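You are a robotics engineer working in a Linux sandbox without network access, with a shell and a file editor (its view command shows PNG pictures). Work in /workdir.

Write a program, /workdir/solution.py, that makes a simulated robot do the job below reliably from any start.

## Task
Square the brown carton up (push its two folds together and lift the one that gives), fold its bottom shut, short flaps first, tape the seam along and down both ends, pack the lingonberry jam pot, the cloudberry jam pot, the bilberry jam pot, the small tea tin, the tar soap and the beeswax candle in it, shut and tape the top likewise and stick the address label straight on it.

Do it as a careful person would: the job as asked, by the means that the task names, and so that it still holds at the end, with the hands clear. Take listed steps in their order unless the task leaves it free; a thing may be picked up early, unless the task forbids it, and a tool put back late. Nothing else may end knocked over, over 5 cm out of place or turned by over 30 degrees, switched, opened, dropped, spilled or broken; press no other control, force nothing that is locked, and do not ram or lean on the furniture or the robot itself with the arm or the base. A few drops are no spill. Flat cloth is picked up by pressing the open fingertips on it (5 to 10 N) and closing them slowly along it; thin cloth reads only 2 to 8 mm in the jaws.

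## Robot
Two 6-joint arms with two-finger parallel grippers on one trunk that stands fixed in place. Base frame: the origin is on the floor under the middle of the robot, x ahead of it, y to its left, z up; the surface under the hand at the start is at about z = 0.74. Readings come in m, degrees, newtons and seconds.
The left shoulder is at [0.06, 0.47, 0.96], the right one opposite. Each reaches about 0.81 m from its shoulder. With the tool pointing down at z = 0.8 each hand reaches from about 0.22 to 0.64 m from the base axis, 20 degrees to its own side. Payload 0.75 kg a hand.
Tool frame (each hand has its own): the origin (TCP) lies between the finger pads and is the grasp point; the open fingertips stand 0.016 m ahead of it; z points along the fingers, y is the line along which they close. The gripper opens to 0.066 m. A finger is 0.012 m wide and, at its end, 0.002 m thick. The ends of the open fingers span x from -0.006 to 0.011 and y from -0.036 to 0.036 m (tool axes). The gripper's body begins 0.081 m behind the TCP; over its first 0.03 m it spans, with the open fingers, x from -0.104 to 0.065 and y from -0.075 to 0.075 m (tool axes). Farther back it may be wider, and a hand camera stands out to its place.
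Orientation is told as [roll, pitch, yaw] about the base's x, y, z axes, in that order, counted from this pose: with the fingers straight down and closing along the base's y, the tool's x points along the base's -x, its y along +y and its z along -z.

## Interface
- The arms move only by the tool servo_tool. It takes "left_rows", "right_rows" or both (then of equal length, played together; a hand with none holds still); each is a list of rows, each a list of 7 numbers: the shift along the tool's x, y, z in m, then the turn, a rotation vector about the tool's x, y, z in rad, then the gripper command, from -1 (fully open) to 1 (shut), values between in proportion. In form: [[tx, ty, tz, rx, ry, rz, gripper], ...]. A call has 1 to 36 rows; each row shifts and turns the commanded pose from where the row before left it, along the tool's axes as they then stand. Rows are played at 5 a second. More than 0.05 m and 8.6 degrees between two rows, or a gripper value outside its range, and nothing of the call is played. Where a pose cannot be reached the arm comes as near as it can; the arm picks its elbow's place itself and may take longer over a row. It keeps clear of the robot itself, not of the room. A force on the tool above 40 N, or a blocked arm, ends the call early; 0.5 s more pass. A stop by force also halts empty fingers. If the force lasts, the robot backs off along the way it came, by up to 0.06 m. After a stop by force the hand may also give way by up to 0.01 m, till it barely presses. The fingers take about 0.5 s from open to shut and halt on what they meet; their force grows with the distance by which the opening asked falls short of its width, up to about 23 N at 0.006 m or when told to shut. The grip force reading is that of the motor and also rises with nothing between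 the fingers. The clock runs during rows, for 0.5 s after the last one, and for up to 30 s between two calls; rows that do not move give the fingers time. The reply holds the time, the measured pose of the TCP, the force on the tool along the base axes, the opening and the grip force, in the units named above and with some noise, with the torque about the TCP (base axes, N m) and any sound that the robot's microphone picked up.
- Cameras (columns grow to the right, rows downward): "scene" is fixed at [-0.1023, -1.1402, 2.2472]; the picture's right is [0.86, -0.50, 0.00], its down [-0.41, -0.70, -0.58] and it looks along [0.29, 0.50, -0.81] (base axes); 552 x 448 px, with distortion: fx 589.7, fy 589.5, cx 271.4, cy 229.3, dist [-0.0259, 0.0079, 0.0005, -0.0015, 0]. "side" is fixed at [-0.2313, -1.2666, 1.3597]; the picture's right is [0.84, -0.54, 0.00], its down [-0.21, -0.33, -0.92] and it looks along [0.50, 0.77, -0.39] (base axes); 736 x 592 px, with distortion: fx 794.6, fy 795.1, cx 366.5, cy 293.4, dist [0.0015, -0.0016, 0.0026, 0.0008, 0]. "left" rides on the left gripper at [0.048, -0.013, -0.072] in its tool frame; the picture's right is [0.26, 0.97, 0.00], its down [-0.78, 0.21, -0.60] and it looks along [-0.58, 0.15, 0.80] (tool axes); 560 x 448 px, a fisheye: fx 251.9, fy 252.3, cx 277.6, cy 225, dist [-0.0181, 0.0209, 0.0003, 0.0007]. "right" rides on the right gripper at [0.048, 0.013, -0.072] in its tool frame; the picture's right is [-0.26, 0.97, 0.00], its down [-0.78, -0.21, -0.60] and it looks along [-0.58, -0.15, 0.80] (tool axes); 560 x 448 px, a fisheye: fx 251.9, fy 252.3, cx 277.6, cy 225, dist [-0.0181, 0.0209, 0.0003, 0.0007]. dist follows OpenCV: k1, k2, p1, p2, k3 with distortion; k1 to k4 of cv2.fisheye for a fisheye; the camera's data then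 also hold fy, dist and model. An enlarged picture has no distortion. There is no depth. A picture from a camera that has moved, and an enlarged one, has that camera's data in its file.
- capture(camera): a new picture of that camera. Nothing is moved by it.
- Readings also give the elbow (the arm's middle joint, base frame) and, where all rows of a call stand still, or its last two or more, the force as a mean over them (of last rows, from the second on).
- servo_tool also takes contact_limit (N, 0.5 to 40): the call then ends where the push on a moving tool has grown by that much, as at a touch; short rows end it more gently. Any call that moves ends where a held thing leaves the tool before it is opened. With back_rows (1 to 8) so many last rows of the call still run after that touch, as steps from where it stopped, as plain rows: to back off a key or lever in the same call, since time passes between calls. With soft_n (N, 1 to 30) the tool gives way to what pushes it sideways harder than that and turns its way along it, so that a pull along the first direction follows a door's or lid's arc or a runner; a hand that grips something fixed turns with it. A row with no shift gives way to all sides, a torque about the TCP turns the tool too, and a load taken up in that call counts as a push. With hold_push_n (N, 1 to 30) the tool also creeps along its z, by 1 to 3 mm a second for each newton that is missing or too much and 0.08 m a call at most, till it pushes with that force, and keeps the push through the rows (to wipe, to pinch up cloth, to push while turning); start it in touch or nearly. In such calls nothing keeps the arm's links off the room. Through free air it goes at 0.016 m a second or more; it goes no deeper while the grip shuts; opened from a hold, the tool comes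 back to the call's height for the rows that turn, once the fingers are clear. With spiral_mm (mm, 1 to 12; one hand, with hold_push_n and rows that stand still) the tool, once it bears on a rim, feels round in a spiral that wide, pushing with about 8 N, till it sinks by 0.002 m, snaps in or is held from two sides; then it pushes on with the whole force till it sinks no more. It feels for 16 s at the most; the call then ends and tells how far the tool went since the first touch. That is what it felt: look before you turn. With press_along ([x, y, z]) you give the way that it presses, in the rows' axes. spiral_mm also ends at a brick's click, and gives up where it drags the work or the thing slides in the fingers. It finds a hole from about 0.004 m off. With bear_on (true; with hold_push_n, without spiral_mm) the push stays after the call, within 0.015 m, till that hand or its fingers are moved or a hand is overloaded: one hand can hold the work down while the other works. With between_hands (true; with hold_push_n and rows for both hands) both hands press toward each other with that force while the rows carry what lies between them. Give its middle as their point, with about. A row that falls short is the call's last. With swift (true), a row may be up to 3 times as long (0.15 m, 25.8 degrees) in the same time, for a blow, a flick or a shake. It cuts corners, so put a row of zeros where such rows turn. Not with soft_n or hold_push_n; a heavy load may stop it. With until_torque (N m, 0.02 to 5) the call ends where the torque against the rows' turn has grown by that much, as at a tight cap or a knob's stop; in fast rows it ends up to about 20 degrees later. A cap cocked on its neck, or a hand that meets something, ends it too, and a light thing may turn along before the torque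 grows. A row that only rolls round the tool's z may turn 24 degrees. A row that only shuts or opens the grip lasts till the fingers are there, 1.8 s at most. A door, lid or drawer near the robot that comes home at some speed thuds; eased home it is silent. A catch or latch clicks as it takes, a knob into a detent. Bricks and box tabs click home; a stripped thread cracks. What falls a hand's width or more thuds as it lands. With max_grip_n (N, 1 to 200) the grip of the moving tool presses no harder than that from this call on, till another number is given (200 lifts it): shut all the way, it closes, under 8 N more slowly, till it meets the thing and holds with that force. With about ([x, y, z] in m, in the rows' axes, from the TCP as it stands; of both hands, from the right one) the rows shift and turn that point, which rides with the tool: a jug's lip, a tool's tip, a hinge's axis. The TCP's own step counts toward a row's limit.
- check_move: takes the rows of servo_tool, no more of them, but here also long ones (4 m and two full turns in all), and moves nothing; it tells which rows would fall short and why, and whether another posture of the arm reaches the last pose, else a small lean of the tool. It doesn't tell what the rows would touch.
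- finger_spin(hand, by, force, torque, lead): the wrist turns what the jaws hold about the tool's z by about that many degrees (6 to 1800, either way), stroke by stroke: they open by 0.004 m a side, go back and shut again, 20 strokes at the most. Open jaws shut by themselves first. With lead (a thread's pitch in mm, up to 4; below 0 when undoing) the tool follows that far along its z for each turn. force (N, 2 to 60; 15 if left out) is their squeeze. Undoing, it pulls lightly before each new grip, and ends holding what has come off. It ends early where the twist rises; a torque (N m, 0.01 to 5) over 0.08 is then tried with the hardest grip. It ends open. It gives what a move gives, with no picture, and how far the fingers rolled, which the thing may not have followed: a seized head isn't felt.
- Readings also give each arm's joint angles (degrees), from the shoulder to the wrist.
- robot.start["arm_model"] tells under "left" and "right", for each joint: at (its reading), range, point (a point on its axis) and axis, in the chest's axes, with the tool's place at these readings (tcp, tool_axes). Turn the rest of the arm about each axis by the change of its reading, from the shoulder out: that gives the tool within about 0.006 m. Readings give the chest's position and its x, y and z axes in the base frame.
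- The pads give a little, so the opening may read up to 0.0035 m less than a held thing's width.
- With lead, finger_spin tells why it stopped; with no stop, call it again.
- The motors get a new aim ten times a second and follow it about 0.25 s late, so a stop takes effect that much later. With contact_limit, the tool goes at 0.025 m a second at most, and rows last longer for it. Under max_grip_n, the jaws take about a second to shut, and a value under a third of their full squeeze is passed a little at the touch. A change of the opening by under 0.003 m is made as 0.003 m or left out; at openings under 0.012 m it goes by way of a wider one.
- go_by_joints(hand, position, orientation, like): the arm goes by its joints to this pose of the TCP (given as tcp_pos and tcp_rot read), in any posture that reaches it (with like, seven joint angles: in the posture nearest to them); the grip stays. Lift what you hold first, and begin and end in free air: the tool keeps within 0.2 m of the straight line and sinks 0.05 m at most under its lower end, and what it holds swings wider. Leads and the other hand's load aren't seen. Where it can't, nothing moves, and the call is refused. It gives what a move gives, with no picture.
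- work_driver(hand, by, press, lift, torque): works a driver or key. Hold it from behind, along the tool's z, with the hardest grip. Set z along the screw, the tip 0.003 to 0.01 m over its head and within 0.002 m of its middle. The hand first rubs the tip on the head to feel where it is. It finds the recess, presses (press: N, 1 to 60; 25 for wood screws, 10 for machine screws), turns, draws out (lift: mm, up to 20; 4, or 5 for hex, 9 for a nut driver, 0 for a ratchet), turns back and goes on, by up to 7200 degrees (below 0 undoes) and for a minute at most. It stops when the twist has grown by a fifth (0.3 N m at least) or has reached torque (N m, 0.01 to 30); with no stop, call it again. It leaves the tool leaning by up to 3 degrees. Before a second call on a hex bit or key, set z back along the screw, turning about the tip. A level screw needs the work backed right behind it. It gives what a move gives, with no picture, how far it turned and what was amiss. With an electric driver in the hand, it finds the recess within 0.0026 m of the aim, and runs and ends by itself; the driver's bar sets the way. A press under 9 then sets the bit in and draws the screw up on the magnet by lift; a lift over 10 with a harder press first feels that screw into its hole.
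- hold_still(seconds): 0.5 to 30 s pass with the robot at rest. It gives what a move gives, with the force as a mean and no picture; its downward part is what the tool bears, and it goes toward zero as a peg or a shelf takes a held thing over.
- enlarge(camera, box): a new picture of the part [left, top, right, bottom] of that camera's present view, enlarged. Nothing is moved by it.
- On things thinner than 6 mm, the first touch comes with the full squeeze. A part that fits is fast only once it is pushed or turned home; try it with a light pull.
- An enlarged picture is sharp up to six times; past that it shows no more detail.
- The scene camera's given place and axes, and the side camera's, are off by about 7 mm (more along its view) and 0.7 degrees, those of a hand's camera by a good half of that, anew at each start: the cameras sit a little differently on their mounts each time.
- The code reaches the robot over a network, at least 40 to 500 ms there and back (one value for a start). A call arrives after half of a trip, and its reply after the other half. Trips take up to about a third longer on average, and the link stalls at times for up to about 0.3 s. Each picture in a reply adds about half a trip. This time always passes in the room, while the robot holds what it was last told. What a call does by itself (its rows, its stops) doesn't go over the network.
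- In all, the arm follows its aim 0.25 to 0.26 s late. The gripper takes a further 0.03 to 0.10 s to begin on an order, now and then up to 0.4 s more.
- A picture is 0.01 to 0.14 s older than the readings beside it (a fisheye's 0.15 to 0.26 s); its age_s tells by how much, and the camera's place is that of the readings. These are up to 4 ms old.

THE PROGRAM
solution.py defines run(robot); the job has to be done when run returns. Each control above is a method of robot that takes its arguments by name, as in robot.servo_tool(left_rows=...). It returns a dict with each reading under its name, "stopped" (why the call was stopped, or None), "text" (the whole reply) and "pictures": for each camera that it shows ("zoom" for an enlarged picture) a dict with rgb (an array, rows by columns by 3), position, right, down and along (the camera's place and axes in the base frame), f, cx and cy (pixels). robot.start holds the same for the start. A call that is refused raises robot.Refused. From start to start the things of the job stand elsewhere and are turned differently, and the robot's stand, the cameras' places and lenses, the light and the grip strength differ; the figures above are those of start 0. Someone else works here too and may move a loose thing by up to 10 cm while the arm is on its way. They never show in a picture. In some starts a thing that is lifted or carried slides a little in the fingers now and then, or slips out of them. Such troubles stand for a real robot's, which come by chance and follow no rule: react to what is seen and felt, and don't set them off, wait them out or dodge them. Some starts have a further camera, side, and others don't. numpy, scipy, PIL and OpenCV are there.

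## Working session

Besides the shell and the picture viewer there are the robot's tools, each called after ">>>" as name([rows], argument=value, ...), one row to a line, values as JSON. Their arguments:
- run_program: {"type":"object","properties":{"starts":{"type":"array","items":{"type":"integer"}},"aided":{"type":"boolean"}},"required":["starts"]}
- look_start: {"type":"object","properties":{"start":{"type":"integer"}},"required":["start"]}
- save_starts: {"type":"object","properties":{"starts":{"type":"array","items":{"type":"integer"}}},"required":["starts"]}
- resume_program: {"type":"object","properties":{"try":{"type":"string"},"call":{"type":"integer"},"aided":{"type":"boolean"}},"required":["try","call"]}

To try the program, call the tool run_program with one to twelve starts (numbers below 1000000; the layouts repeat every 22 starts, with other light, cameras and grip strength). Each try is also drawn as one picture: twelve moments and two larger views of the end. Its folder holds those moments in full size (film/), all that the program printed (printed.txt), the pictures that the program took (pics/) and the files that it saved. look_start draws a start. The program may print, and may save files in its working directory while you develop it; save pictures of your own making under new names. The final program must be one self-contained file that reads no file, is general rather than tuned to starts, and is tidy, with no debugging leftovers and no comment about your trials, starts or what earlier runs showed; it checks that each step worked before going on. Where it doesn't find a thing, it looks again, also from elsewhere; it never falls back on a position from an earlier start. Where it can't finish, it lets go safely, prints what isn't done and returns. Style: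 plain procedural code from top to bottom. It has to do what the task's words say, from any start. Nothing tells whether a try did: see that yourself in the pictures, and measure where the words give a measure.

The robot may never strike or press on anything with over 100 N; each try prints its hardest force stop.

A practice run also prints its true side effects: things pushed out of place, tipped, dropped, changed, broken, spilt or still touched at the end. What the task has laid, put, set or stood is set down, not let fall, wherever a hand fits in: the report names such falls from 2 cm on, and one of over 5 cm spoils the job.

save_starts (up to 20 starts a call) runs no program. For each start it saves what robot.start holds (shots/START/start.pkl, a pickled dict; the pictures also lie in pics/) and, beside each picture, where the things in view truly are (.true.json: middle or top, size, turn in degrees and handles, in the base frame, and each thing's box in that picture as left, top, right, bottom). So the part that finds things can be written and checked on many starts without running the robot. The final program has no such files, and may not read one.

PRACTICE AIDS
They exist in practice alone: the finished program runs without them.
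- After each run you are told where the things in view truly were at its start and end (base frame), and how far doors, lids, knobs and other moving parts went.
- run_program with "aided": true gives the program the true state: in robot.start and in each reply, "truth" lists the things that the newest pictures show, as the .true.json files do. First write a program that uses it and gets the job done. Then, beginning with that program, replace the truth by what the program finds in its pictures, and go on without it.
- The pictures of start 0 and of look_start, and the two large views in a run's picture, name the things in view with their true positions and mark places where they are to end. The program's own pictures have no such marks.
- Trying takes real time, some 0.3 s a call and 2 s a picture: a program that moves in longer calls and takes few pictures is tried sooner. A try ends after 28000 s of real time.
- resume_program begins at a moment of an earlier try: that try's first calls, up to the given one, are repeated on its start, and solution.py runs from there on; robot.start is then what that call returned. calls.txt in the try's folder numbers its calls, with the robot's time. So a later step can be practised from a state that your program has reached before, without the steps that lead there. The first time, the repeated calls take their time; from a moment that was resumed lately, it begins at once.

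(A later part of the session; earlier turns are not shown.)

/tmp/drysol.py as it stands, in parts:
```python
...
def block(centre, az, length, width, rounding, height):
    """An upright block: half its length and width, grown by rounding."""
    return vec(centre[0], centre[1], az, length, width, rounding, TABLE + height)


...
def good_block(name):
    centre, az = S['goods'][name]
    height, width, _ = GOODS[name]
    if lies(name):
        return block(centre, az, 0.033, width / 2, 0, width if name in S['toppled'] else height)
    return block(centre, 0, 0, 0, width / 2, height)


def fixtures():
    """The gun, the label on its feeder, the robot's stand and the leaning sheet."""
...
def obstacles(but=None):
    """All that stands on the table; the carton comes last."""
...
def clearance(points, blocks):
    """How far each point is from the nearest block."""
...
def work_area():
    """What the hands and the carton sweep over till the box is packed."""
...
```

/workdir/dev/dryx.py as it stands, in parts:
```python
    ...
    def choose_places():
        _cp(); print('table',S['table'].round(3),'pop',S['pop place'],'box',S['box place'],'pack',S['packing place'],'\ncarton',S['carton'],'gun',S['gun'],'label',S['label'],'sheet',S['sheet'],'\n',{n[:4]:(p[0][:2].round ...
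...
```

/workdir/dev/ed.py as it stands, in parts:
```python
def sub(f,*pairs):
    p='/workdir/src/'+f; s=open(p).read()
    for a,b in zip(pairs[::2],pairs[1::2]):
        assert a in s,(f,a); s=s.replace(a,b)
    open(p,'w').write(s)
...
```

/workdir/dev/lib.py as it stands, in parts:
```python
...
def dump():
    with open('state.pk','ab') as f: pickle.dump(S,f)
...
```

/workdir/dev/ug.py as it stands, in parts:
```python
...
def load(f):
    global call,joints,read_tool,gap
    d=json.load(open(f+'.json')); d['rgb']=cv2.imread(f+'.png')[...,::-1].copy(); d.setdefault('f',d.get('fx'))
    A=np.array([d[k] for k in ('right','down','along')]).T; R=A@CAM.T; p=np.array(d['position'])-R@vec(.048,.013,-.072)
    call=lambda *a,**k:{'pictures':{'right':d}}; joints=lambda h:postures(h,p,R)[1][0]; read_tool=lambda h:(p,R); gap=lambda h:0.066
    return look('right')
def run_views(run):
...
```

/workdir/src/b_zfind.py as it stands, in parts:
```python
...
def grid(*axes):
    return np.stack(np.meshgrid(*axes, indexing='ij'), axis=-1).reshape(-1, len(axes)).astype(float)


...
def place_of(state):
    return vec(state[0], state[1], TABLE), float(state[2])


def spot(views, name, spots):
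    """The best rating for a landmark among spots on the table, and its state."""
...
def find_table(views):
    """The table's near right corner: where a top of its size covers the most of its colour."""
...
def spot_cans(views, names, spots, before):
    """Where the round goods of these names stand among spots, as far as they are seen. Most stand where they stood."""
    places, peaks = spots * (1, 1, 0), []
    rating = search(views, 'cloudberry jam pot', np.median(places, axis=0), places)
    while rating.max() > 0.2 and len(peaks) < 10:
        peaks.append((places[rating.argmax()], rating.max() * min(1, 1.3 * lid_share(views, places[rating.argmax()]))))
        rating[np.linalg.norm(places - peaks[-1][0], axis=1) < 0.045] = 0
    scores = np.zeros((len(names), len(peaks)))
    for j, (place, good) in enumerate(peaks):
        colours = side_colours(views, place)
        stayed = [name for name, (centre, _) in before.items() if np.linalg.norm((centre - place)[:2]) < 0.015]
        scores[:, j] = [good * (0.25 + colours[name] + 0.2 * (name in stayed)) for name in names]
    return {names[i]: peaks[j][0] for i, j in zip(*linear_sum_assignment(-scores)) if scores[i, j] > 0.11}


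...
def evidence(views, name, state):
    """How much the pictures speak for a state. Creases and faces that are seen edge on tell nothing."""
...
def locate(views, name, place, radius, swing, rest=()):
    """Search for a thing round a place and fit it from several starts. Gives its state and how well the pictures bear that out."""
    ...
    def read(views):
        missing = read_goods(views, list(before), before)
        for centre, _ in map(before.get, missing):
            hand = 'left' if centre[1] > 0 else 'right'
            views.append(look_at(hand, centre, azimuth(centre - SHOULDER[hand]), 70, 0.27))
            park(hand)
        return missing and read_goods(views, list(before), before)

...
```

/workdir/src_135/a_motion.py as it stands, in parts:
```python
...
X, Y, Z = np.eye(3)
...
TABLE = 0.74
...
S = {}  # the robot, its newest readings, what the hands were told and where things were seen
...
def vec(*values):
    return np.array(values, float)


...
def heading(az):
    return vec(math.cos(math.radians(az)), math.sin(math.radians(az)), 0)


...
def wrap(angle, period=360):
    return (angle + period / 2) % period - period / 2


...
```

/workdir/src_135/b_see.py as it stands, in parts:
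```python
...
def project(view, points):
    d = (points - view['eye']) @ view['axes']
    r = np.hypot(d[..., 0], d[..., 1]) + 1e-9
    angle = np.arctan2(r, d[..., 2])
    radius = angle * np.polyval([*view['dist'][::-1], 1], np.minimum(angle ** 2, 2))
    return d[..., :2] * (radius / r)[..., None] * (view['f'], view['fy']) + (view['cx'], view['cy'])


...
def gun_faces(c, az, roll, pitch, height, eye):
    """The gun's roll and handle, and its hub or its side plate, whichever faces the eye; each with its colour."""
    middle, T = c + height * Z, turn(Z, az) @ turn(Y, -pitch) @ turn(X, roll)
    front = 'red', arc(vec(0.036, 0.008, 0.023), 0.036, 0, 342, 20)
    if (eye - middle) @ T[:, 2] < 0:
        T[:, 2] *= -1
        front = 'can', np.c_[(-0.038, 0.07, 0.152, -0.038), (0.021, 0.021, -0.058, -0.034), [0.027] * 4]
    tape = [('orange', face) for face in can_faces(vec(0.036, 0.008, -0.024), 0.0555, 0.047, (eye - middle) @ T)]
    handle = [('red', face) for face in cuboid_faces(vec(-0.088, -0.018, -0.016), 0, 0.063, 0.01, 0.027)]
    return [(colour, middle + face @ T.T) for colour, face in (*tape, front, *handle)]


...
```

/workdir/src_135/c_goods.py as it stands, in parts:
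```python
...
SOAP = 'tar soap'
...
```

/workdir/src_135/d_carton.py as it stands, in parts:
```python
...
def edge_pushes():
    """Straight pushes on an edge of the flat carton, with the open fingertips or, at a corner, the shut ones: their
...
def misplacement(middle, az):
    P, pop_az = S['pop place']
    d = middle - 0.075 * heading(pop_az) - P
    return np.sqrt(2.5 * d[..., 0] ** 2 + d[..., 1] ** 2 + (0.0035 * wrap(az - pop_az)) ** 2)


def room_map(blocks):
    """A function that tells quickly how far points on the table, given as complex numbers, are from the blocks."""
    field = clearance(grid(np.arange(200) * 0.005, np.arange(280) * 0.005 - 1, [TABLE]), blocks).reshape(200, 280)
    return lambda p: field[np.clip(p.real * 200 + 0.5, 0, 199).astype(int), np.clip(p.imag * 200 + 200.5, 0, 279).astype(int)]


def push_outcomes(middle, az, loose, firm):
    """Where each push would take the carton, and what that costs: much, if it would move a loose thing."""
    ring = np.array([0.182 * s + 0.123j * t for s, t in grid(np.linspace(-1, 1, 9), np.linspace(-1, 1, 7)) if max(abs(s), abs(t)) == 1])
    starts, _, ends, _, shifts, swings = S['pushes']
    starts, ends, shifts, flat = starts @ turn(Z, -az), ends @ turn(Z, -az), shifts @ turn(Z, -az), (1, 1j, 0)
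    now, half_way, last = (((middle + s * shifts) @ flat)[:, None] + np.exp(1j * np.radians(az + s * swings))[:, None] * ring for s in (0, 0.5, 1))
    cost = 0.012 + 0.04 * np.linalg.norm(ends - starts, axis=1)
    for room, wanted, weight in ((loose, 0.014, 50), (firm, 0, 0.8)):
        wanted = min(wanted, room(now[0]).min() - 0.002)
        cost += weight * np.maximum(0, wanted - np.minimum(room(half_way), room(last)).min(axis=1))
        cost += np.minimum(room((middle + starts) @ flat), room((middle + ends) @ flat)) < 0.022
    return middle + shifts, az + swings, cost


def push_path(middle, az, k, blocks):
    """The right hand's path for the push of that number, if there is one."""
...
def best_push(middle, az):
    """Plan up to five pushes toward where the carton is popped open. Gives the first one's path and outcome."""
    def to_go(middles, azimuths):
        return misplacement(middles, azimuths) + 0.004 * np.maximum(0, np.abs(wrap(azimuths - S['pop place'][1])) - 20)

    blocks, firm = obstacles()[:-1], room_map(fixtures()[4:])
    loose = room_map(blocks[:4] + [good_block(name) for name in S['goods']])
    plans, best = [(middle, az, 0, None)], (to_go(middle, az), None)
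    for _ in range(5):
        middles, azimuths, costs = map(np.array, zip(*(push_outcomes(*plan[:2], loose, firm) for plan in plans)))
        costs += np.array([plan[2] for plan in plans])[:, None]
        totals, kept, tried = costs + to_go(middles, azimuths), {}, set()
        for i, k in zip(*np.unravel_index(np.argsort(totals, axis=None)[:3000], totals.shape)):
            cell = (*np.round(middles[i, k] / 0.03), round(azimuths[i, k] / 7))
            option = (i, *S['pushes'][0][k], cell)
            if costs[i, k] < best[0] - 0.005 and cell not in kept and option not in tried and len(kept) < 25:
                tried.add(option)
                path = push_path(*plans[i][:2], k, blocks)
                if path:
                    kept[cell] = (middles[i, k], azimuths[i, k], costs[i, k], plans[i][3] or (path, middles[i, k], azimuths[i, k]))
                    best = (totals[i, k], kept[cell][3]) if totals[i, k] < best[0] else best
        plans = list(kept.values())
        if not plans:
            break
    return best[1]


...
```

View /workdir/v/m176b.png

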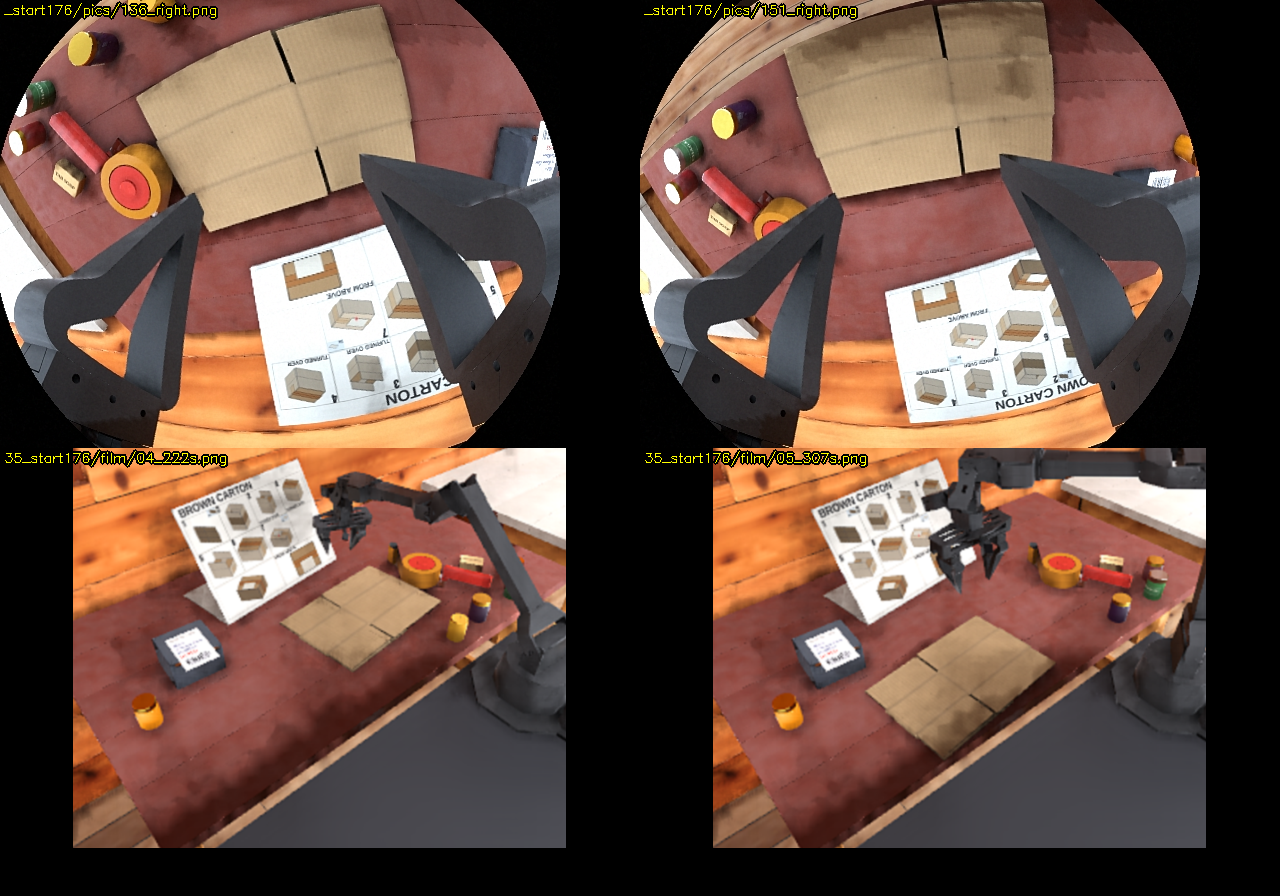

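```bash
cd /workdir && sed -n '/^def read_survey/,/^$/p' src/b_zfind.py | cut -c1-150; cat > /tmp/a176.py <<'E'
exec(open('/workdir/dev/ug.py').read())
vs,fs=run_views('135_start176'); P='/workdir/runs/135_start176/pics/'
v0,v1=load(P+'136_right'),load(P+'151_right')
S['wall angle']=2
a=locate([v0],'flat',(vec(.508,-.404,TABLE),-84),0.13,35); b=locate([v1],'flat',(vec(.42,-.33,TABLE),-90),0.13,35); print(a,b)
sp=grid(np.arange(.2,.7,.002),np.arange(-.95,0,.002),[TABLE+0.03])
at=lambda v,uv: sp[np.argmin(np.linalg.norm(project(v,sp)-uv,axis=1))]
G={'beeswax candle':at(v0,(150,8)),'bilberry jam pot':at(v0,(95,47)),'small tea tin':at(v0,(35,97)),'lingonberry jam pot':at(v0,(28,138)),SOAP:at(v0,(67,177))}
print(G); pickle.dump((a,b,G),open('/tmp/g176.pk','wb'))
E
python3 /tmp/a176.py; sed -n '/^def fixtures/,/^$/p' src/c_goods.py | cut -c1-170; cut -c1-220 dev/dry.py | head -40
```

```text
def read_survey(views):
    """Note what the pictures show of all things. Tells which are missing."""
    learn_casts(views)
    states = take_bearings(views)
    rating, sheet = spot(views, 'sheet', grid(np.arange(0.5, 0.9, 0.008), np.arange(-0.8, 0.1, 0.008), [TABLE]))
    states.update({'sheet': sheet} if rating > 0.3 else {})
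    missing = [name for name in ('flat', 'gun', 'label', 'sheet') if name not in states]
    if missing:
        return missing
    S.update({name: place_of(states[name]) for name in ('gun', 'label', 'sheet')})
    S['carton'], S['wall angle'], S['table'] = place_of(right_way_round(views, states['flat'])), 2, find_table(views)
    missing = read_goods(views, list(GOODS), {})
    states.update({name: vec(*centre[:2], az) for name, (centre, az) in S['goods'].items()}, flat=vec(*S['carton'][0][:2], S['carton'][1]))
    found = {name: place_of(state) for name, (state, _) in fit(views, states, learn=True).items()}
    S.update({name: found[name] for name in ('gun', 'label', 'sheet')}, carton=found['flat'], goods={name: found[name] for name in S['goods']})
    return missing

(array([  0.501,  -0.403, -85.905]), np.float64(0.9603578363496752)) (array([  0.398,  -0.337, -95.489]), np.float64(0.919155986009762))
{'beeswax candle': array([ 0.288, -0.588,  0.77 ]), 'bilberry jam pot': array([ 0.294, -0.686,  0.77 ]), 'small tea tin': array([ 0.288, -0.846,  0.77 ]), 'lingonberry jam pot': array([ 0.338, -0.912,  0.77 ]), 'tar soap': array([ 0.446, -0.854,  0.77 ])}
def fixtures():
    """The gun, the label on its feeder, the robot's stand and the leaning sheet."""
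    (gun, gun_az), (label, label_az), (sheet, sheet_az) = S['gun'], S['label'], S['sheet']
    blocks = [block(gun + 0.033 * heading(gun_az), 0, 0, 0, 0.056, 0.058), block(gun, gun_az, 0.155, 0.04, 0, 0.05),
              block(label + 0.026 * heading(label_az), label_az, 0.06, 0.06, 0, 0.076),
              block(label, label_az, 0.057, 0.038, 0, 0.076), block(vec(-0.13, 0), 0, 0.3, 0.7, 0, 0.093)]
    return blocks + [block(sheet + (0.2 + 0.5 * h) * heading(sheet_az), sheet_az, 0.2, 0.22, 0, h + 0.04)
                     for h in np.arange(0, 0.3, 0.04)]

# dry run of solution.py with an ideal robot (no physics): catches code errors and joint limits
import sys,os,numpy as np,tempfile,pickle,time
sys.path.insert(0,'/workdir/dev'); import geo
src=open(os.environ.get('SOL','/workdir/solution.py')).read(); os.chdir(tempfile.mkdtemp())
for start in sys.argv[1:] or ['11']:
    G={}; exec(src,G); S=G['S']; out=[]; near={}
    class Robot:
        class Refused(Exception): pass
        def __init__(s):
            s.start=pickle.load(open(f'/workdir/shots/{start}/start.pkl','rb')); T=geo.truth(start)
            if 'brown carton' not in T:
                t=T['brown carton inside']; T['brown carton']=dict(name='brown carton',yaw=t['yaw'],centre=np.array(t['top'])+0.042*G['heading'](t['yaw']+90))
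            g=__import__('json').load(open('/workdir/dev/guns.json'))[str(int(start)%22)]; T['red tape gun']=dict(name='red tape gun',centre=[*g[:2],0.77],yaw=g[2])
            s.start['truth']=list(T.values()); s.poses=[]
        def reply(s): return dict(S['now'],text='t:',stopped=None,pictures={},truth=None)
        def put(s,r,h,p,R,q):
            r[h+'_tcp_pos']=p; r[h+'_tcp_rot']=G['Rotation'].from_matrix(R@G['STRAIGHT_DOWN']).as_euler('xyz',degrees=True); r[h+'_joint angles']=np.insert(q*G['JOINT_SIGN'][h],2,0)
        def servo_tool(s,left_rows=None,right_rows=None,**k):
            r=s.reply()
            for h,rows in (('left',left_rows),('right',right_rows)):
                if rows:
                    p,R=G['read_tool'](h); q=G['joints'](h)
                    for w in rows:
                        assert np.linalg.norm(w[:3])<=0.0501 and np.degrees(np.linalg.norm(w[3:6]))<=8.61 and abs(w[6])<=1
                        p=p+R@w[:3]; R=R@G['spin'](w[3:6]); q=min((q+G['wrap'](o-q) for o in G['postures'](h,p,R)[1]),key=lambda o:np.abs(o-q).sum())
                        if 'goods' in S and S['goods']:
                            names=[n for n in S['goods'] if n!=G['DEV'].get('good')]
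                            for n,b in [(n,[G['good_block'](n)]) for n in names]+[('fix',G['fixtures']()[2:])]+([] if G['DEV']['stage']=='tape_seam' else [('gun',G['fixtures']()[:2])]):
                                d=G['room_for']((p,R,1.0 if w[6]>0 else -1.0),b)
                                if d<(0.008 if G['DEV'].get('good') else 0.02 if n in('fix','gun') else 0.03):
                                    key=(n[:5],h[0],[f.name for f in __import__('traceback').extract_stack() if f.name not in('go','shift','set_grip','move','call','servo_tool','feel','touch_down','lift_off')][-1]); near
                    s.put(r,h,p,R,q); r['t']=r['t']+0.2*len(rows)/(2 if left_rows and right_rows else 1); r[h+'_finger_gap']=0.047 if w[6]>0 else 0.066
            r['t']+=0.8
            return r
        def go_by_joints(s,hand,position,orientation,like):
            r=s.reply(); r[hand+'_tcp_pos']=position; r[hand+'_tcp_rot']=orientation; r[hand+'_joint angles']=like; r['t']+=2.5; return r
        def __getattr__(s,n): return lambda **k: s.reply()
    G['START']=int(start)
    exec('''
OFFS={0:(0,-.035),1:(0,0),2:(-.05,.03),3:(0,0),4:(-.02,.08),5:(-.045,-.04),6:(.0,.13),7:(-.045,-.09),8:(0,0),9:(.03,.1),10:(.03,-.07),11:(0,.15),12:(.05,.15),13:(0,-.1),14:(.01,.1),15:(.02,-.1),16:(.04,.04),17:(-.02,.07)
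```

```bash
cd /workdir && cat > /tmp/b176.py <<'E'
exec(open('/workdir/dev/ug.py').read())
vs,fs=run_views('135_start176'); a,b,G=pickle.load(open('/tmp/g176.pk','rb'))
S['wall angle']=2; S['goods']={n:(vec(*p[:2],TABLE),0) for n,p in G.items()}; S['goods']['cloudberry jam pot']=(vec(.5,.12,TABLE),0); S['lying']=set()
g=json.load(open('/workdir/dev/guns.json'))['0']; S['gun']=(vec(*g[:2],TABLE),g[2]); S['label']=(vec(.599,-.046,TABLE),-94)
S['sheet']=place_of(spot(vs, 'sheet', grid(np.arange(0.5, 0.9, 0.008), np.arange(-0.8, 0.1, 0.008), [TABLE]))[1]); S['carton']=place_of(a[0]); S['table']=find_table(vs); print(S['table'],S['sheet'])
joints=lambda h: vec(0,10,90,0,70,0); lies=lambda n:False
choose_places(); S['pushes']=edge_pushes(); print(S['pop place'])
print('zone clearance',clearance(S['goods']['beeswax candle'][0][None],work_area()))
O,az=S['carton']; m=O+0.075*heading(az)
def gapto(m,az): return clearance(S['goods']['beeswax candle'][0][None],[block(m,az,.182,.123,0,1)])[0]-0.021
for _ in range(4):
    if misplacement(m,az)<0.024: break
    path,m,az=best_push(m,az); print(path[1][0],path[2][0],m-0.075*heading(az),round(az,1),'gap',round(gapto(m,az),3))
O,az=place_of(b[0]); print('real',gapto(O+0.075*heading(az),az))
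E
python3 /tmp/b176.py
```

```text
[ 0.238 -1.087] (array([ 0.7  , -0.413,  0.74 ]), 12.0)
(array([ 0.385, -0.18 ,  0.74 ]), -87.0)
zone clearance [0.029]
[ 0.667 -0.541  0.755] [ 0.563 -0.503  0.755] [ 0.443 -0.368  0.74 ] -94.9 gap -0.009
[ 0.454 -0.653  0.755] [ 0.428 -0.44   0.755] [ 0.379 -0.184  0.74 ] -86.1 gap 0.119
real -0.017691720734034005
```

```bash
cd /workdir && python3 - <<'E'
exec(open('/workdir/dev/ed.py').read())
sub('d_carton.py',"def push_outcomes(middle, az, loose, firm):","def push_outcomes(middle, az, rooms):")
sub('d_carton.py',"    for room, wanted, weight in ((loose, 0.014, 50), (firm, 0, 0.8)):","    for room, wanted, weight in rooms:")
sub('d_carton.py',"""    blocks, firm = obstacles()[:-1], room_map(fixtures()[4:])
    loose = room_map(blocks[:4] + [good_block(name) for name in S['goods']])
""","""    fixed, goods = fixtures(), [good_block(name) for name in S['goods']]
    rooms = [(room_map(fixed[:2]), 0.014, 50), (room_map(fixed[2:4]), 0.014, 50), (room_map(goods), 0.016, 50), (room_map(fixed[4:]), 0, 0.8)]
""")
sub('d_carton.py',"push_outcomes(*plan[:2], loose, firm)","push_outcomes(*plan[:2], rooms)")
sub('d_carton.py',"path = push_path(*plans[i][:2], k, blocks)","path = push_path(*plans[i][:2], k, fixed + goods)")
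E
python3 /tmp/b176.py; grep -n "still_there" dev/aid.py dev/x.py dev/dry.py | cut -c1-260; cat dev/ALL; cp /tmp/a.txt /tmp/a0.txt; cp /tmp/b.txt /tmp/b0.txt; head -c 900 /tmp/a0.txt
```

```text
[ 0.238 -1.087] (array([ 0.7  , -0.413,  0.74 ]), 12.0)
(array([ 0.385, -0.18 ,  0.74 ]), -87.0)
zone clearance [0.029]
[ 0.652 -0.529  0.755] [ 0.508 -0.539  0.755] [ 0.392 -0.393  0.74 ] -95.3 gap -0.058
[ 0.398 -0.674  0.756] [ 0.419 -0.445  0.756] [ 0.385 -0.181  0.74 ] -89.4 gap 0.128
real -0.017691720734034005
dev/x.py:41:shadow('find_carton',tell_carton); shadow('find_tube',tell_carton); shadow('still_there',tell_thing); shadow('find_box',tell_box)
survey;clear_work_area;square_up;stand_up;shut_flaps;tape_seam;turn_over;pack;shut_top;tape_seam;stick_label0 cpu 8 M8 P2 | label plan None | label plan ('right', (38, 0, 90)) | ==== end 819 t1648 21:06:07
1 cpu 5 M8 P1 | label plan None | label plan ('right', (38, 0, -90)) | ==== end 790 t1607 21:06:12
2 cpu 11 M8 P3 | label plan None | label plan ('right', (38, 0, 90)) | ==== end 852 t1691 21:06:23 | NEAR fix r place_carton 11 | NEAR fix r lift_tube 9
3 cpu 6 M7 P1 | label plan None | label plan ('right', (38, 0, -90)) | ==== end 778 t1579 21:06:29
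4 cpu 6 M8 P2 | label plan ('left', (38, 0, 90)) | ==== end 813 t1619 21:06:35 | NEAR fix r lift_tube 10
5 cpu 6 M7 P2 | label plan None | label plan ('right', (38, 0, 90)) | ==== end 807 t1626 21:06:41 | NEAR fix r lift_tube 10
6 cpu 6 M7 P2 | label plan ('left', (30, 0, 90)) | ==== end 806 t1609 21:06:47
7 cpu 6 M6 P2 | label plan None | label plan ('right', (38, 0, -90)) | ==== end 788 t1590 21:06:54
8 cpu 7 M9 P2 | label plan None | label plan
```

```bash
cd /workdir && python3 - <<'E'
exec(open('/workdir/dev/ed.py').read())
sub('d_carton.py','''def push_outcomes(middle, az, rooms):''','''def gap_to_goods(middles, azimuths):
    """How far the flat carton would be from the nearest good at each of these places."""
    B = np.array([good_block(name) for name in S['goods']])
    d = ((B[:, :2] - middles[:, None, :2]) @ (1, 1j)) * np.exp(-1j * np.radians(azimuths))[:, None]
    beyond = np.hypot(np.maximum(np.abs(d.real) - 0.182, 0), np.maximum(np.abs(d.imag) - 0.123, 0))
    return (beyond - np.hypot(B[:, 3], B[:, 4]) - B[:, 5]).min(axis=1)


def push_outcomes(middle, az, rooms):''')
sub('d_carton.py','''    return middle + shifts, az + swings, cost''','''    gaps = np.array([gap_to_goods(middle + s * shifts, az + s * swings) for s in np.linspace(0, 1, 4)])
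    cost += 50 * np.maximum(0, min(0.016, gaps[0, 0] - 0.002) - gaps.min(axis=0))
    return middle + shifts, az + swings, cost''')
E
time python3 /tmp/b176.py; sed -n '/^def good_block/,/^$/p;/^def block/,/^$/p' src/c_goods.py | cut -c1-150;  grep -n "def tell_thing" -A3 dev/x.py | cut -c1-200; grep -n "def shadow" -A6 dev/x.py | cut -c1-200
```

```text
[ 0.238 -1.087] (array([ 0.7  , -0.413,  0.74 ]), 12.0)
(array([ 0.385, -0.18 ,  0.74 ]), -87.0)
zone clearance [0.029]
[ 0.662 -0.48   0.755] [ 0.573 -0.447  0.755] [ 0.425 -0.385  0.74 ] -82.7 gap 0.018
[ 0.429 -0.663  0.755] [ 0.4   -0.435  0.755] [ 0.398 -0.176  0.74 ] -82.5 gap 0.122
[ 0.571 -0.276  0.756] [ 0.533 -0.299  0.756] [ 0.382 -0.18   0.74 ] -86.5 gap 0.124
real -0.017691720734034005
def block(centre, az, length, width, rounding, height):
    """An upright block: half its length and width, grown by rounding."""
    return vec(centre[0], centre[1], az, length, width, rounding, TABLE + height)

def good_block(name):
    centre, az = S['goods'][name]
    height, width, _ = GOODS[name]
    if lies(name):
        return block(centre, az, 0.033, width / 2, 0, width if name in S['toppled'] else height)
    return block(centre, 0, 0, 0, width / 2, height)

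30:def tell_thing(n0,hand,name): return name+' '+off_by(S[name],fresh_truth({'gun':'red tape gun','upset gun':'red tape gun','label':'address label'}[name],n0),90*(name=='label'))
31-def tell_box(n0,*a,**k):
32-    T=DEV['T']; t,b=fresh_truth('brown carton',n0),fresh_truth('back wall',n0); high=S['crease']==HIGH
33-    if t and b: d=off_by(S['box'],dict(name='carton',centre=(flat(t)+flat(b))/2,yaw=t['yaw']),0,180)+' tilt %d'%t['tilt']
16:def shadow(name,tell):
17-    real=globals()[name]
18-    def f(*a,**k):
19-        n0,t0=DEV['n'],time.process_time()
20-        try: return real(*a,**k)
21-        finally:
22-            try:
real	0m7.798s
user	0m10.644s
sys	0m0.105s
```

```bash
cd /workdir && python3 - <<'E'
exec(open('/workdir/dev/ed.py').read())
sub('d_carton.py',"""    fixed, goods = fixtures(), [good_block(name) for name in S['goods']]
    rooms = [(room_map(fixed[:2]), 0.014, 50), (room_map(fixed[2:4]), 0.014, 50), (room_map(goods), 0.016, 50), (room_map(fixed[4:]), 0, 0.8)]
""","""    fixed, blocks = fixtures(), obstacles()[:-1]
    rooms = [(room_map(fixed[:2]), 0.014, 50), (room_map(fixed[2:4]), 0.014, 50), (room_map(fixed[4:]), 0, 0.8)]
""")
sub('d_carton.py',"path = push_path(*plans[i][:2], k, fixed + goods)","path = push_path(*plans[i][:2], k, blocks)")
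E
sed -i "s/shadow('still_there',tell_thing)/shadow('approach',tell_thing)/; s/def tell_thing(n0,hand,name)/def tell_thing(n0,hand,name,path=None)/" dev/x.py; sed -i "s/still_there *= *lambda[^;]*/approach=lambda h,n,p:travel(h,*p) or True/" dev/dry.py; grep -n "still_there\|approach" dev/dry.py dev/aid.py | cut -c1-200; bash dev/dryall.sh | sed 's/| label plan[^|]*//g' | cut -c1-170; echo; cut -c1-18 /tmp/a0.txt /tmp/b0.txt | tr '\n' ' '
```

```text
0 cpu 13 M8 P3 |  846 t1687
1 cpu 7 M8 P1 |  790 t1607
2 cpu 16 M8 P3 |  852 t1691 22:54:06 | NEAR fix r place_carton 11 | NEAR fix r lift_tube
3 cpu 7 M7 P1 |  778 t1579
4 cpu 7 M8 P2 |  813 t1619 22:54:20 | NEAR fix r lift_tube
5 cpu 8 M7 P2 |  807 t1626 22:54:29 | NEAR fix r lift_tube
6 cpu 7 M7 P2 |  806 t1609
7 cpu 8 M6 P2 |  788 t1590
8 cpu 10 M9 P2 |  828 t1653
9 cpu 6 M7 P1 |  773 t1555
10 cpu 8 M7 P2 |  807 t1625 22:55:08 | NEAR fix r place_carton
11 cpu 9 M8 P1 |  786 t1557
12 cpu 7 M8 P2 |  817 t1623
13 cpu 7 M9 P2 |  830 t1674
14 cpu 10 M7 P1 |  776 t1562
15 cpu 7 M7 P2 |  810 t1621
16 cpu 7 M8 P2 |  813 t1626 22:54:18 | E r pick_up -2 | E r carry -2
17 cpu 7 M7 P2 |  803 t1605
18 cpu 7 M8 P1 |  790 t1591
19 cpu 11 M7 P2 |  804 t1616 22:54:44 | NEAR fix r place_carton
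20 cpu 8 M8 P2 |  823 t1632 22:54:53 | NEAR small r place_carton 0 | NEAR fix r lift_tube
21 cpu 7 M8 P1 |  795 t1620

0 cpu 8 M8 P2 | la 1 cpu 5 M8 P1 | la 2 cpu 11 M8 P3 | l 3 cpu 6 M7 P1 | la 4 cpu 6 M8 P2 | la 5 cpu 6 M7 P2 | la 6 cpu 6 M7 P2 | la 7 cpu 6 M6 P2 | la 8 cpu 7 M9 P2 | la 9 cpu 5 M7 P1 | la 10 cpu 7 M7 P2 | l 11 cpu 7 M8 P1 | l 12 cpu 6 M8 P2 | l 13 cpu 7 M9 P2 | l 14 cpu 6 M7 P1 | l 15 cpu 6 M7 P2 | l 16 cpu 5 M8 P2 | l 17 cpu 6 M7 P2 | l 18 cpu 6 M8 P1 | l 19 cpu 8 M7 P2 | l 20 cpu 6 M8 P2 | l 21 cpu 6 M8 P1 | l 
```

```bash
cd /workdir && grep -h "^20 " /tmp/b0.txt /tmp/b.txt | sed 's/| label plan[^|]*//g' | cut -c1-200; python3 dev/mk.py final && cp solution.py final_136.py && rm -rf src_136 && cp -r src src_136; python3 - <<'E'
import ast,builtins,re,importlib.util,dis,types
src=open('/workdir/solution.py').read(); t=ast.parse(src)
defs=[n.name for n in t.body if isinstance(n,ast.FunctionDef)]
print('unused',[d for d in defs if len(re.findall(r'\b'+d+r'\b',src))<2], 'dups',[d for d in set(defs) if defs.count(d)>1])
sp=importlib.util.spec_from_file_location('s','/workdir/solution.py'); m=importlib.util.module_from_spec(sp); sp.loader.exec_module(m)
def names(c):
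    for i in dis.get_instructions(c):
        if i.opname=='LOAD_GLOBAL': yield i.argval
    for k in c.co_consts:
        if isinstance(k,types.CodeType): yield from names(k)
print('undefined',{n for n in names(compile(src,'s','exec')) if not hasattr(m,n) and not hasattr(builtins,n)})
E
diff final_135.py final_136.py | cut -c1-160; sed -n '/^def travel/,/^$/p' src/a_motion.py | cut -c1-160
```

```text
20 cpu 6 M8 P2 | ==== end 823 t1632 21:07:03 | NEAR small r place_carton 0 | NEAR fix r lift_tube 12
20 cpu 8 M8 P2 | ==== end 823 t1632 22:54:53 | NEAR small r place_carton 0 | NEAR fix r lift_tube 12
unused ['run'] dups []
undefined set()
932,934c932,935
< def still_there(hand, name):
<     """Look for the gun or the label, first from where the hand is. Tells whether it can go on from there."""
<     before, start, views = S[name], S['aim'][hand], [look(hand)]
---
> def approach(hand, name, path):
>     """Go to a path's beginning and look for the gun or the label, first from there. Tells whether it still lies in its place."""
>     travel(hand, *path)
>     before, views = S[name], [look(hand)]
937c938,941
<     return S['aim'][hand] is start and np.linalg.norm(S[name][0] - before[0]) < 0.02 and abs(S[name][1] - before[1]) < 6
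---
>     in_place = np.linalg.norm(S[name][0] - before[0]) < 0.02 and abs(wrap(S[name][1] - before[1])) < 6
>     if in_place and len(views) > 1:
>         travel(hand, *path)
>     return in_place
1495c1499,1507
< def push_outcomes(middle, az, loose, firm):
---
> def gap_to_goods(middles, azimuths):
>     """How far the flat carton would be from the nearest good at each of these places."""
>     B = np.array([good_block(name) for name in S['goods']])
>     d = ((B[:, :2] - middles[:, None, :2]) @ (1, 1j)) * np.exp(-1j * np.radians(azimuths))[:, None]
>     beyond = np.hypot(np.maximum(np.abs(d.real) - 0.182, 0), np.maximum(np.abs(d.imag) - 0.123, 0))
>     return (beyond - np.hypot(B[:, 3], B[:, 4]) - B[:, 5]).min(axis=1)
> 
> 
> def push_outcomes(middle, az, rooms):
1502c1514
<     for room, wanted, weight in ((loose, 0.014, 50), (firm, 0, 0.8)):
---
>     for room, wanted, weight in rooms:
1505a1518,1519
>     gaps = np.array([gap_to_goods(middle + s * shifts, az + s * swings) for s in np.linspace(0, 1, 4)])
>     cost += 50 * np.maximum(0, min(0.016, gaps[0, 0] - 0.002) - gaps.min(axis=0))
1525,1526c1539,1540
<     blocks, firm = obstacles()[:-1], room_map(fixtures()[4:])
<     loose = room_map(blocks[:4] + [good_block(name) for name in S['goods']])
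---
>     fixed, blocks = fixtures(), obstacles()[:-1]
>     rooms = [(room_map(fixed[:2]), 0.014, 50), (room_map(fixed[2:4]), 0.014, 50), (room_map(fixed[4:]), 0, 0.8)]
1529c1543
<         middles, azimuths, costs = map(np.array, zip(*(push_outcomes(*plan[:2], loose, firm) for plan in plans)))
---
>         middles, azimuths, costs = map(np.array, zip(*(push_outcomes(*plan[:2], rooms) for plan in plans)))
1965,1966c1979
<         travel('right', (*path[0], OPEN), *path[1:])
<         if still_there('right', 'upset gun'):
---
>         if approach('right', 'upset gun', [(*path[0], OPEN), *path[1:]]):
2037,2038c2050
<         travel('right', (*path[0], OPEN), *path[1:])
<         if not still_there('right', 'gun'):
---
>         if not approach('right', 'gun', [(*path[0], OPEN), *path[1:]]):
2518,2519c2530
<         travel(hand, *peeling_path(hold), *laying_path(hold, *S['box']))
<         if not still_there(hand, 'label'):
---
>         if not approach(hand, 'label', [*peeling_path(hold), *laying_path(hold, *S['box'])]):
def travel(hand, *ways):
    """Go through free air to the first of ways, in the posture that suits all of them."""
    q = best_posture(hand, ways)[1]
    up, down = detour(hand, ways[0][:2], q) if 'goods' in S else (0, 0)
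    if up:
        shift(hand, up * Z, rest=0)
    if len(ways[0]) > 2 and ways[0][2] != S['grip'][hand]:
        set_grip(hand, ways[0][2], rest=0)
    goal = raised(ways[0], down)[:2]
    if not swing_to(hand, goal, q):
        start, options = joints(hand), postures(hand, *goal)[1]
        end = options[np.abs(options - q).sum(axis=1).argmin()]
        for part in (start + s * (end - start) for s in (1 / 3, 2 / 3, 1)):
            part[4] = math.copysign(max(abs(part[4]), 8), part[4])
            if not swing_to(hand, pose_of(hand, part), part):
                raise GiveUp(f'the {hand} arm finds no way')
    if down:
        go(hand, ways[0])
```

```bash
cd /workdir && cat > /tmp/a177.py <<'E'
exec(open('/workdir/dev/ug.py').read())
vs,fs=run_views('135_start177'); P='/workdir/runs/135_start177/pics/'; print(S['tone']['right'])
V={n:load(P+f'{n}_right') for n in (699,701,707,717,719)}; T=(vec(.476,-.689,TABLE),10.0)
for ns in ((699,),(707,),(717,),(699,701),(717,719)):
    vv=[V[n] for n in ns]; a=locate(vv,'gun',T,0.015,5); b=locate(vv,'gun',T,0.13,180)
    print(ns,a[0],round(a[1],2),round(evidence(vv,'gun',a[0])),'|',b[0],round(b[1],2),round(evidence(vv,'gun',b[0])))
v=V[699]; print('handle',v['tint'][150:170,283:293].mean((0,1)),v['rgb'][160,288],'table',v['tint'][150:170,230:250].mean((0,1)),v['rgb'][160,240],'hub',v['tint'][50:60,215:225].mean((0,1)))
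v=V[701]; print('handle',v['tint'][68:74,230:236].mean((0,1)),'table',v['tint'][68:74,290:300].mean((0,1)))
E
python3 /tmp/a177.py; sed -n '/^COLOURS/,/^$/p;/^def sort_colours/,/^$/p;/^def search/,/^$/p;/^def best_state/,/^$/p' src/b_see.py | cut -c1-170; sed -n '/^def shading/,/^$/p;/^def evidence/,/^$/p;/^def locate/,/^$/p' src/b_zfind.py | cut -c1-170
```

```text
[0.672 0.142 4.706]
(699,) [ 0.474 -0.672 13.006] 0.53 -17 | [ 0.481 -0.683 36.119] 0.42 -13
(707,) [ 0.474 -0.674 13.156] 0.54 -16 | [ 0.475 -0.674 13.043] 0.55 -16
(717,) [ 0.474 -0.672 13.174] 0.55 -17 | [ 0.481 -0.684 37.685] 0.43 -12
(699, 701) [ 0.476 -0.676 12.656] 0.64 -33 | [   0.53    -0.626 -135.549] 0.69 -10
(717, 719) [ 0.475 -0.674 12.498] 0.62 -33 | [   0.533   -0.63  -141.856] 0.69 -15
handle [ 0.731 -0.066  4.944] [204  77  76] table [0.48  0.036 4.601] [116  57  50] hub [0.976 0.    4.632]
handle [ 0.766 -0.057  4.826] table [0.501 0.069 4.461]
COLOURS = {  # ranges of log(red / green), log(green / blue) and log brightness
    'table': ((0.38, 0.8), (-0.08, 0.23), (2.9, 5.2)), 'card': ((0.08, 0.4), (0.17, 0.47), (3.6, 5.6)),
    'brown': ((0.3, 0.8), (0.3, 1.2), (2.9, 5.2)), 'white': ((-0.12, 0.12), (-0.12, 0.12), (4.9, 6)),
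    'yellow': ((0, 0.4), (0.55, 1.3), (4.45, 5.6)), 'orange': ((0.33, 0.7), (0.55, 2), (4.1, 5.4)),
    'red': ((0.85, 2), (-0.5, 0.35), (3.2, 5.2)), 'purple': ((0.25, 0.9), (-1, -0.15), (2.9, 5)),
    'green': ((-1, 0), (0.17, 0.7), (2.9, 5.2)), 'shaded table': ((0.66, 1.2), (0.15, 0.48), (2.5, 3.85))}
TABLE_TONE = vec(0.54, 0.075, 4.98)  # the table's two colour ratios and its log red, as COLOURS expects them
ARM_SPREAD = np.r_[0.9, 0.6, 0.6, 2.6, 2.2, 2.1, [0.015] * 3, [0.0035] * 3, [0.006] * 3]  # joints, foot, camera mount
PICTURE_SPREAD = np.r_[[0.0015] * 3, [0.005] * 3]
FINGER = np.array([(0.01, 0, 0.016), (-0.005, 0, 0.016), (-0.026, 0, -0.066), (0.017, 0.048, -0.04), (0.01, 0.05, -0.066)])

def sort_colours(view):
    """Rate each pixel for each colour, after taking out the camera's cast."""
    (r, g, b), tone, rated = cv2.split(log_colours(view)), S['tone'][view['hand']], {}
    cast = TABLE_TONE - tone
    tint = np.dstack([r - g + cast[0] / tone[0] * (r - g), g - b + cast[1] / tone[0] * (r - g), (r + g + b) / 3 + 0.7 * cast[2]])
    view['tint'] = tint = tint.astype(np.float32)
    for name, ranges in COLOURS.items():
        low, high = np.float32(ranges).T
        rated[name] = np.clip(np.minimum(tint - low, high - tint).min(axis=2) / 0.08 + 0.5, 0, 1)
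    thing, lit = 1 - rated['table'], 1 - rated.pop('shaded table')
    rated.update(carton=np.maximum(rated['card'], 0.6 * rated['brown']), can=thing * lit * (1 - rated['card']), red=lit * rated['red'],
                 dark=np.clip((4 - tint[..., 2]) / 0.6, 0, 1) * thing)
    view.update({name: np.uint8(255 * rating + 0.5) for name, rating in rated.items()})

def search(views, name, state, spots):
    """Rate spots for a thing that is turned as in state, from 0 to 1, by the colours' contrast across its outline."""
    if len(spots) > 4000:
        return np.concatenate([search(views, name, state, part) for part in np.array_split(spots, 2)])
    total, count = np.zeros(len(spots)), np.zeros(len(spots))
    for view in views:
        place_camera(view, S['offsets'][view['hand']])
        edges = edge_points(view, name, state)
        rim = np.flatnonzero(edges['rim'])
        rim = rim[::len(rim) // 40 + 1]
        out = pixel_gradient(view, edges['point'][rim], edges['normal'][rim])
        out *= (0.011 if name in ('flat', 'carton', 'box', 'sheet') else 0.005) / np.linalg.norm(out, axis=1)[:, None]
        eye, centre, places = (p[..., 0] + 1j * p[..., 1] for p in (view['eye'], state, spots))
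        swing = np.exp(1j * np.angle((eye - places) / (eye - centre)) * (name in CANS))
        probes = (edges['point'][rim] + np.array([-out, 1.4 * out]))[..., None, :]
        flat = (probes[..., 0] + 1j * probes[..., 1] - centre) * swing + places
        inside, outside = project(view, np.stack([flat.real, flat.imag, probes[..., 2] + 0 * flat.real], axis=-1))
        seen = pixels(view['free'], inside) * pixels(view['free'], outside) / max(len(rim), 1)
        total += (seen * (colour_at(view, edges['colour'][rim], inside) - colour_at(view, edges['colour'][rim], outside))).sum(axis=0)
        count += seen.sum(axis=0)
    return total / np.maximum(count, 0.8 + 0.1 * count)

def best_state(views, name, spots, azimuths, rest=()):
    """The best rating among spots and azimuths, and its state. A second round takes the outline as it looks there."""
    for _ in range(2):
        ratings = np.array([search(views, name, vec(*np.median(spots, axis=0)[:2], az, *rest), spots) for az in azimuths])
        row, column = np.unravel_index(ratings.argmax(), ratings.shape)
        state, spots = vec(*spots[column, :2], azimuths[row], *rest), spots[column] + grid(*2 * [np.arange(-0.015, 0.016, 0.005)], [0])
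    return ratings.max(), state

def shading(view, name, state):
    """How well the carton's faces cover the picture's card: their outsides are lit, the walls' insides dark."""
    faces, painted = [face for _, face in shape(name, state, view['eye'])], np.zeros(view['free'].shape, np.uint8)
    for k in np.argsort([-np.linalg.norm(face.mean(axis=0) - view['eye']) for face in faces]):
        corners, share = faces[k], np.linspace(0, 0.8, 5)[:, None, None]
        outline = project(view, corners + share * (np.roll(corners, -1, axis=0) - corners)).transpose(1, 0, 2).reshape(-1, 2)
        outside = np.cross(corners[1] - corners[0], corners[3] - corners[0]) @ (view['eye'] - corners[0]) > 0
        cv2.fillPoly(painted, [outline.round().astype(np.int32)], 1 if outside else 2 if k % 3 == 1 else 3)
    card, dark = view['carton'] / 255, view['dark'] / 255
    likes = (2 * card - 1, 2 * np.maximum(card, dark) - 1, dark)
    return sum((like * view['free'])[painted == k + 1].sum() for k, like in enumerate(likes))

def evidence(views, name, state):
    """How much the pictures speak for a state. Creases and faces that are seen edge on tell nothing."""
    total = 0
    for view in views:
        m = match(view, name, state, 2)
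        total += (m['weight'] - 0.42) @ (np.clip(m['breadth'] / 10 - 0.4, 0, 1) * (m['rim'] | m['loose']))
        total += shading(view, name, state) / 150 if name in ('carton', 'box') else 0
    return total

def locate(views, name, place, radius, swing, rest=()):
    """Search for a thing round a place and fit it from several starts. Gives its state and how well the pictures bear that out."""
    step = min(0.01, radius / 6)
    rating, state = best_state(views, name, around(place[0], radius, step), place[1] + np.arange(-swing, swing + 1, 5), rest)
    starts = [best_state(views, name, around(state, 3 * step, step), [state[2] + turned], rest)[1] for turned in (-12, -6, 6, 12) if swing]
    fits = [(*found, evidence(views, name, found[0])) for found in (fit(views, {name: start})[name] for start in [state, *starts])]
    state, support, _ = max(fits, key=lambda f: f[2])
    return fit(views, {name: state}, (2, 1.5))[name][0], min(support, 2 * rating)
```

```bash
cd /workdir && python3 - <<'E'
exec(open('/workdir/dev/ed.py').read())
sub('b_see.py',"""'shaded table': ((0.66, 1.2), (0.15, 0.48), (2.5, 3.85))}""","""'shaded table': ((0.66, 1.2), (0.15, 0.48), (2.5, 3.85)),
    'pale red': ((0.64, 2), (-0.3, 0.01), (4.3, 5.6))}""")
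sub('b_see.py',"""                 dark=np.clip((4 - tint[..., 2]) / 0.6, 0, 1) * thing)""","""                 dark=np.clip((4 - tint[..., 2]) / 0.6, 0, 1) * thing, handle=np.maximum(lit * rated['red'], rated.pop('pale red')))""")
sub('b_see.py',"handle = [('red', face)","handle = [('handle', face)")
E
sed -n '/^def colour_at/,/^$/p;/^def match/,/^$/p' src/b_see.py | grep -n "colour" | cut -c1-170; grep -n "'red'" src/*.py | cut -c1-130; nproc
cat > /tmp/c177.py <<'E'
exec(open('/workdir/dev/ug.py').read())
for run in sys.argv[1:]:
    vs,fs=run_views(run); g=json.load(open('/workdir/dev/guns.json'))[str(int(run[-3:])%22)]; T=(vec(*g[:2],TABLE),g[2]); out=run[-3:]
    near=[f for f in fs[12:] if (lambda d:np.linalg.norm(np.array(d['position'][:2])-T[0][:2]-0.0*X[:2])<0.13 and 0.96<d['position'][2]<1.02 and d['along'][0]>0.4)(json.load(open(f+'.json')))]
    for f in near[:1]+near[-1:]:
        v=load(f); new=v['handle']
        v['handle']=v['red']; a=locate([v],'gun',T,0.015,5); v['handle']=new; b=locate([v],'gun',T,0.015,5); c=locate([v],'gun',T,0.13,180)
        out+=' | old %.2f %+.0f new %.2f %+.0f wide %.2f %+.0f'%(a[1],a[0][2]-g[2],b[1],b[0][2]-g[2],c[1],wrap(c[0][2]-g[2]))
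    r,s=spot(vs,'gun',grid(np.arange(0.3,0.7,0.008),np.arange(-0.9,-0.3,0.008),[TABLE]))
    print(out,'| survey %.2f %.0f %+.0f'%(r,1000*np.linalg.norm(s[:2]-T[0][:2]),wrap(s[2]-g[2])),flush=True)
E
ls -d runs/135_* runs/132_* | xargs -n1 basename | OMP_NUM_THREADS=1 OPENBLAS_NUM_THREADS=1 timeout 100 xargs -n 3 -P $(nproc) python3 /tmp/c177.py 2>&1 | sort | cut -c1-170
```

```text
1:def colour_at(view, colours, uv):
3:    for colour in set(colours):
4:        values[colours == colour] = pixels(view[colour], uv[colours == colour])
14:    tint, colour = pixels(view['tint'], line), colour_at(view, edges['colour'], line)
17:    pull = peak ** 2 / (peak ** 2 + 0.1 ** 2) * (0.25 + 0.75 * colour[:, :-10]) * (1 - 0.55 * edges['rim'][:, None] * colour[:, 10:])
src/b_see.py:7:    'red': ((0.85, 2), (-0.5, 0.35), (3.2, 5.2)), 'purple': ((0.25, 0.9), (-1, -0.15), (2.9, 5)),
src/b_see.py:68:    rated.update(carton=np.maximum(rated['card'], 0.6 * rated['brown']), can=thing * lit * (1 - rated['card']), re
src/b_see.py:69:                 dark=np.clip((4 - tint[..., 2]) / 0.6, 0, 1) * thing, handle=np.maximum(lit * rated['red'], rated
src/b_see.py:150:    front = 'red', arc(vec(0.036, 0.008, 0.023), 0.036, 0, 342, 20)
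src/b_zfind.py:91:        lid += pixels(view['free'], uv) @ (1 - np.max([pixels(view[colour], uv) for colour in ('table', 'red', '
src/c_goods.py:4:    'lingonberry jam pot': (0.063, 0.048, 'red'), 'cloudberry jam pot': (0.063, 0.048, 'orange'),
2
165 | survey 0.68 6 -1
166 | survey 0.28 48 +8
167 | survey 0.21 14 -16
168 | survey 0.34 9 -5
169 | survey 0.20 133 +1
170 | survey 0.52 30 -7
171 | survey 0.37 4 -10
172 | survey 0.55 29 -1
173 | survey 0.57 20 -3
174 | survey 0.35 51 +23
175 | survey 0.52 14 -3
176 | survey 0.39 31 -1
177 | old 0.53 -13 new 0.53 -13 wide 0.55 +158 | old 0.60 -15 new 0.60 -15 wide 0.65 +39 | survey 0.29 27 +2
178 | survey 0.48 13 -2
179 | survey 0.38 33 -9
180 | survey 0.59 12 -9
181 | survey 0.29 24 +0
182 | survey 0.50 17 -2
183 | survey 0.25 85 +0
184 | survey 0.26 62 -4
185 | survey 0.32 26 -14
186 | survey 0.54 35 -10
```

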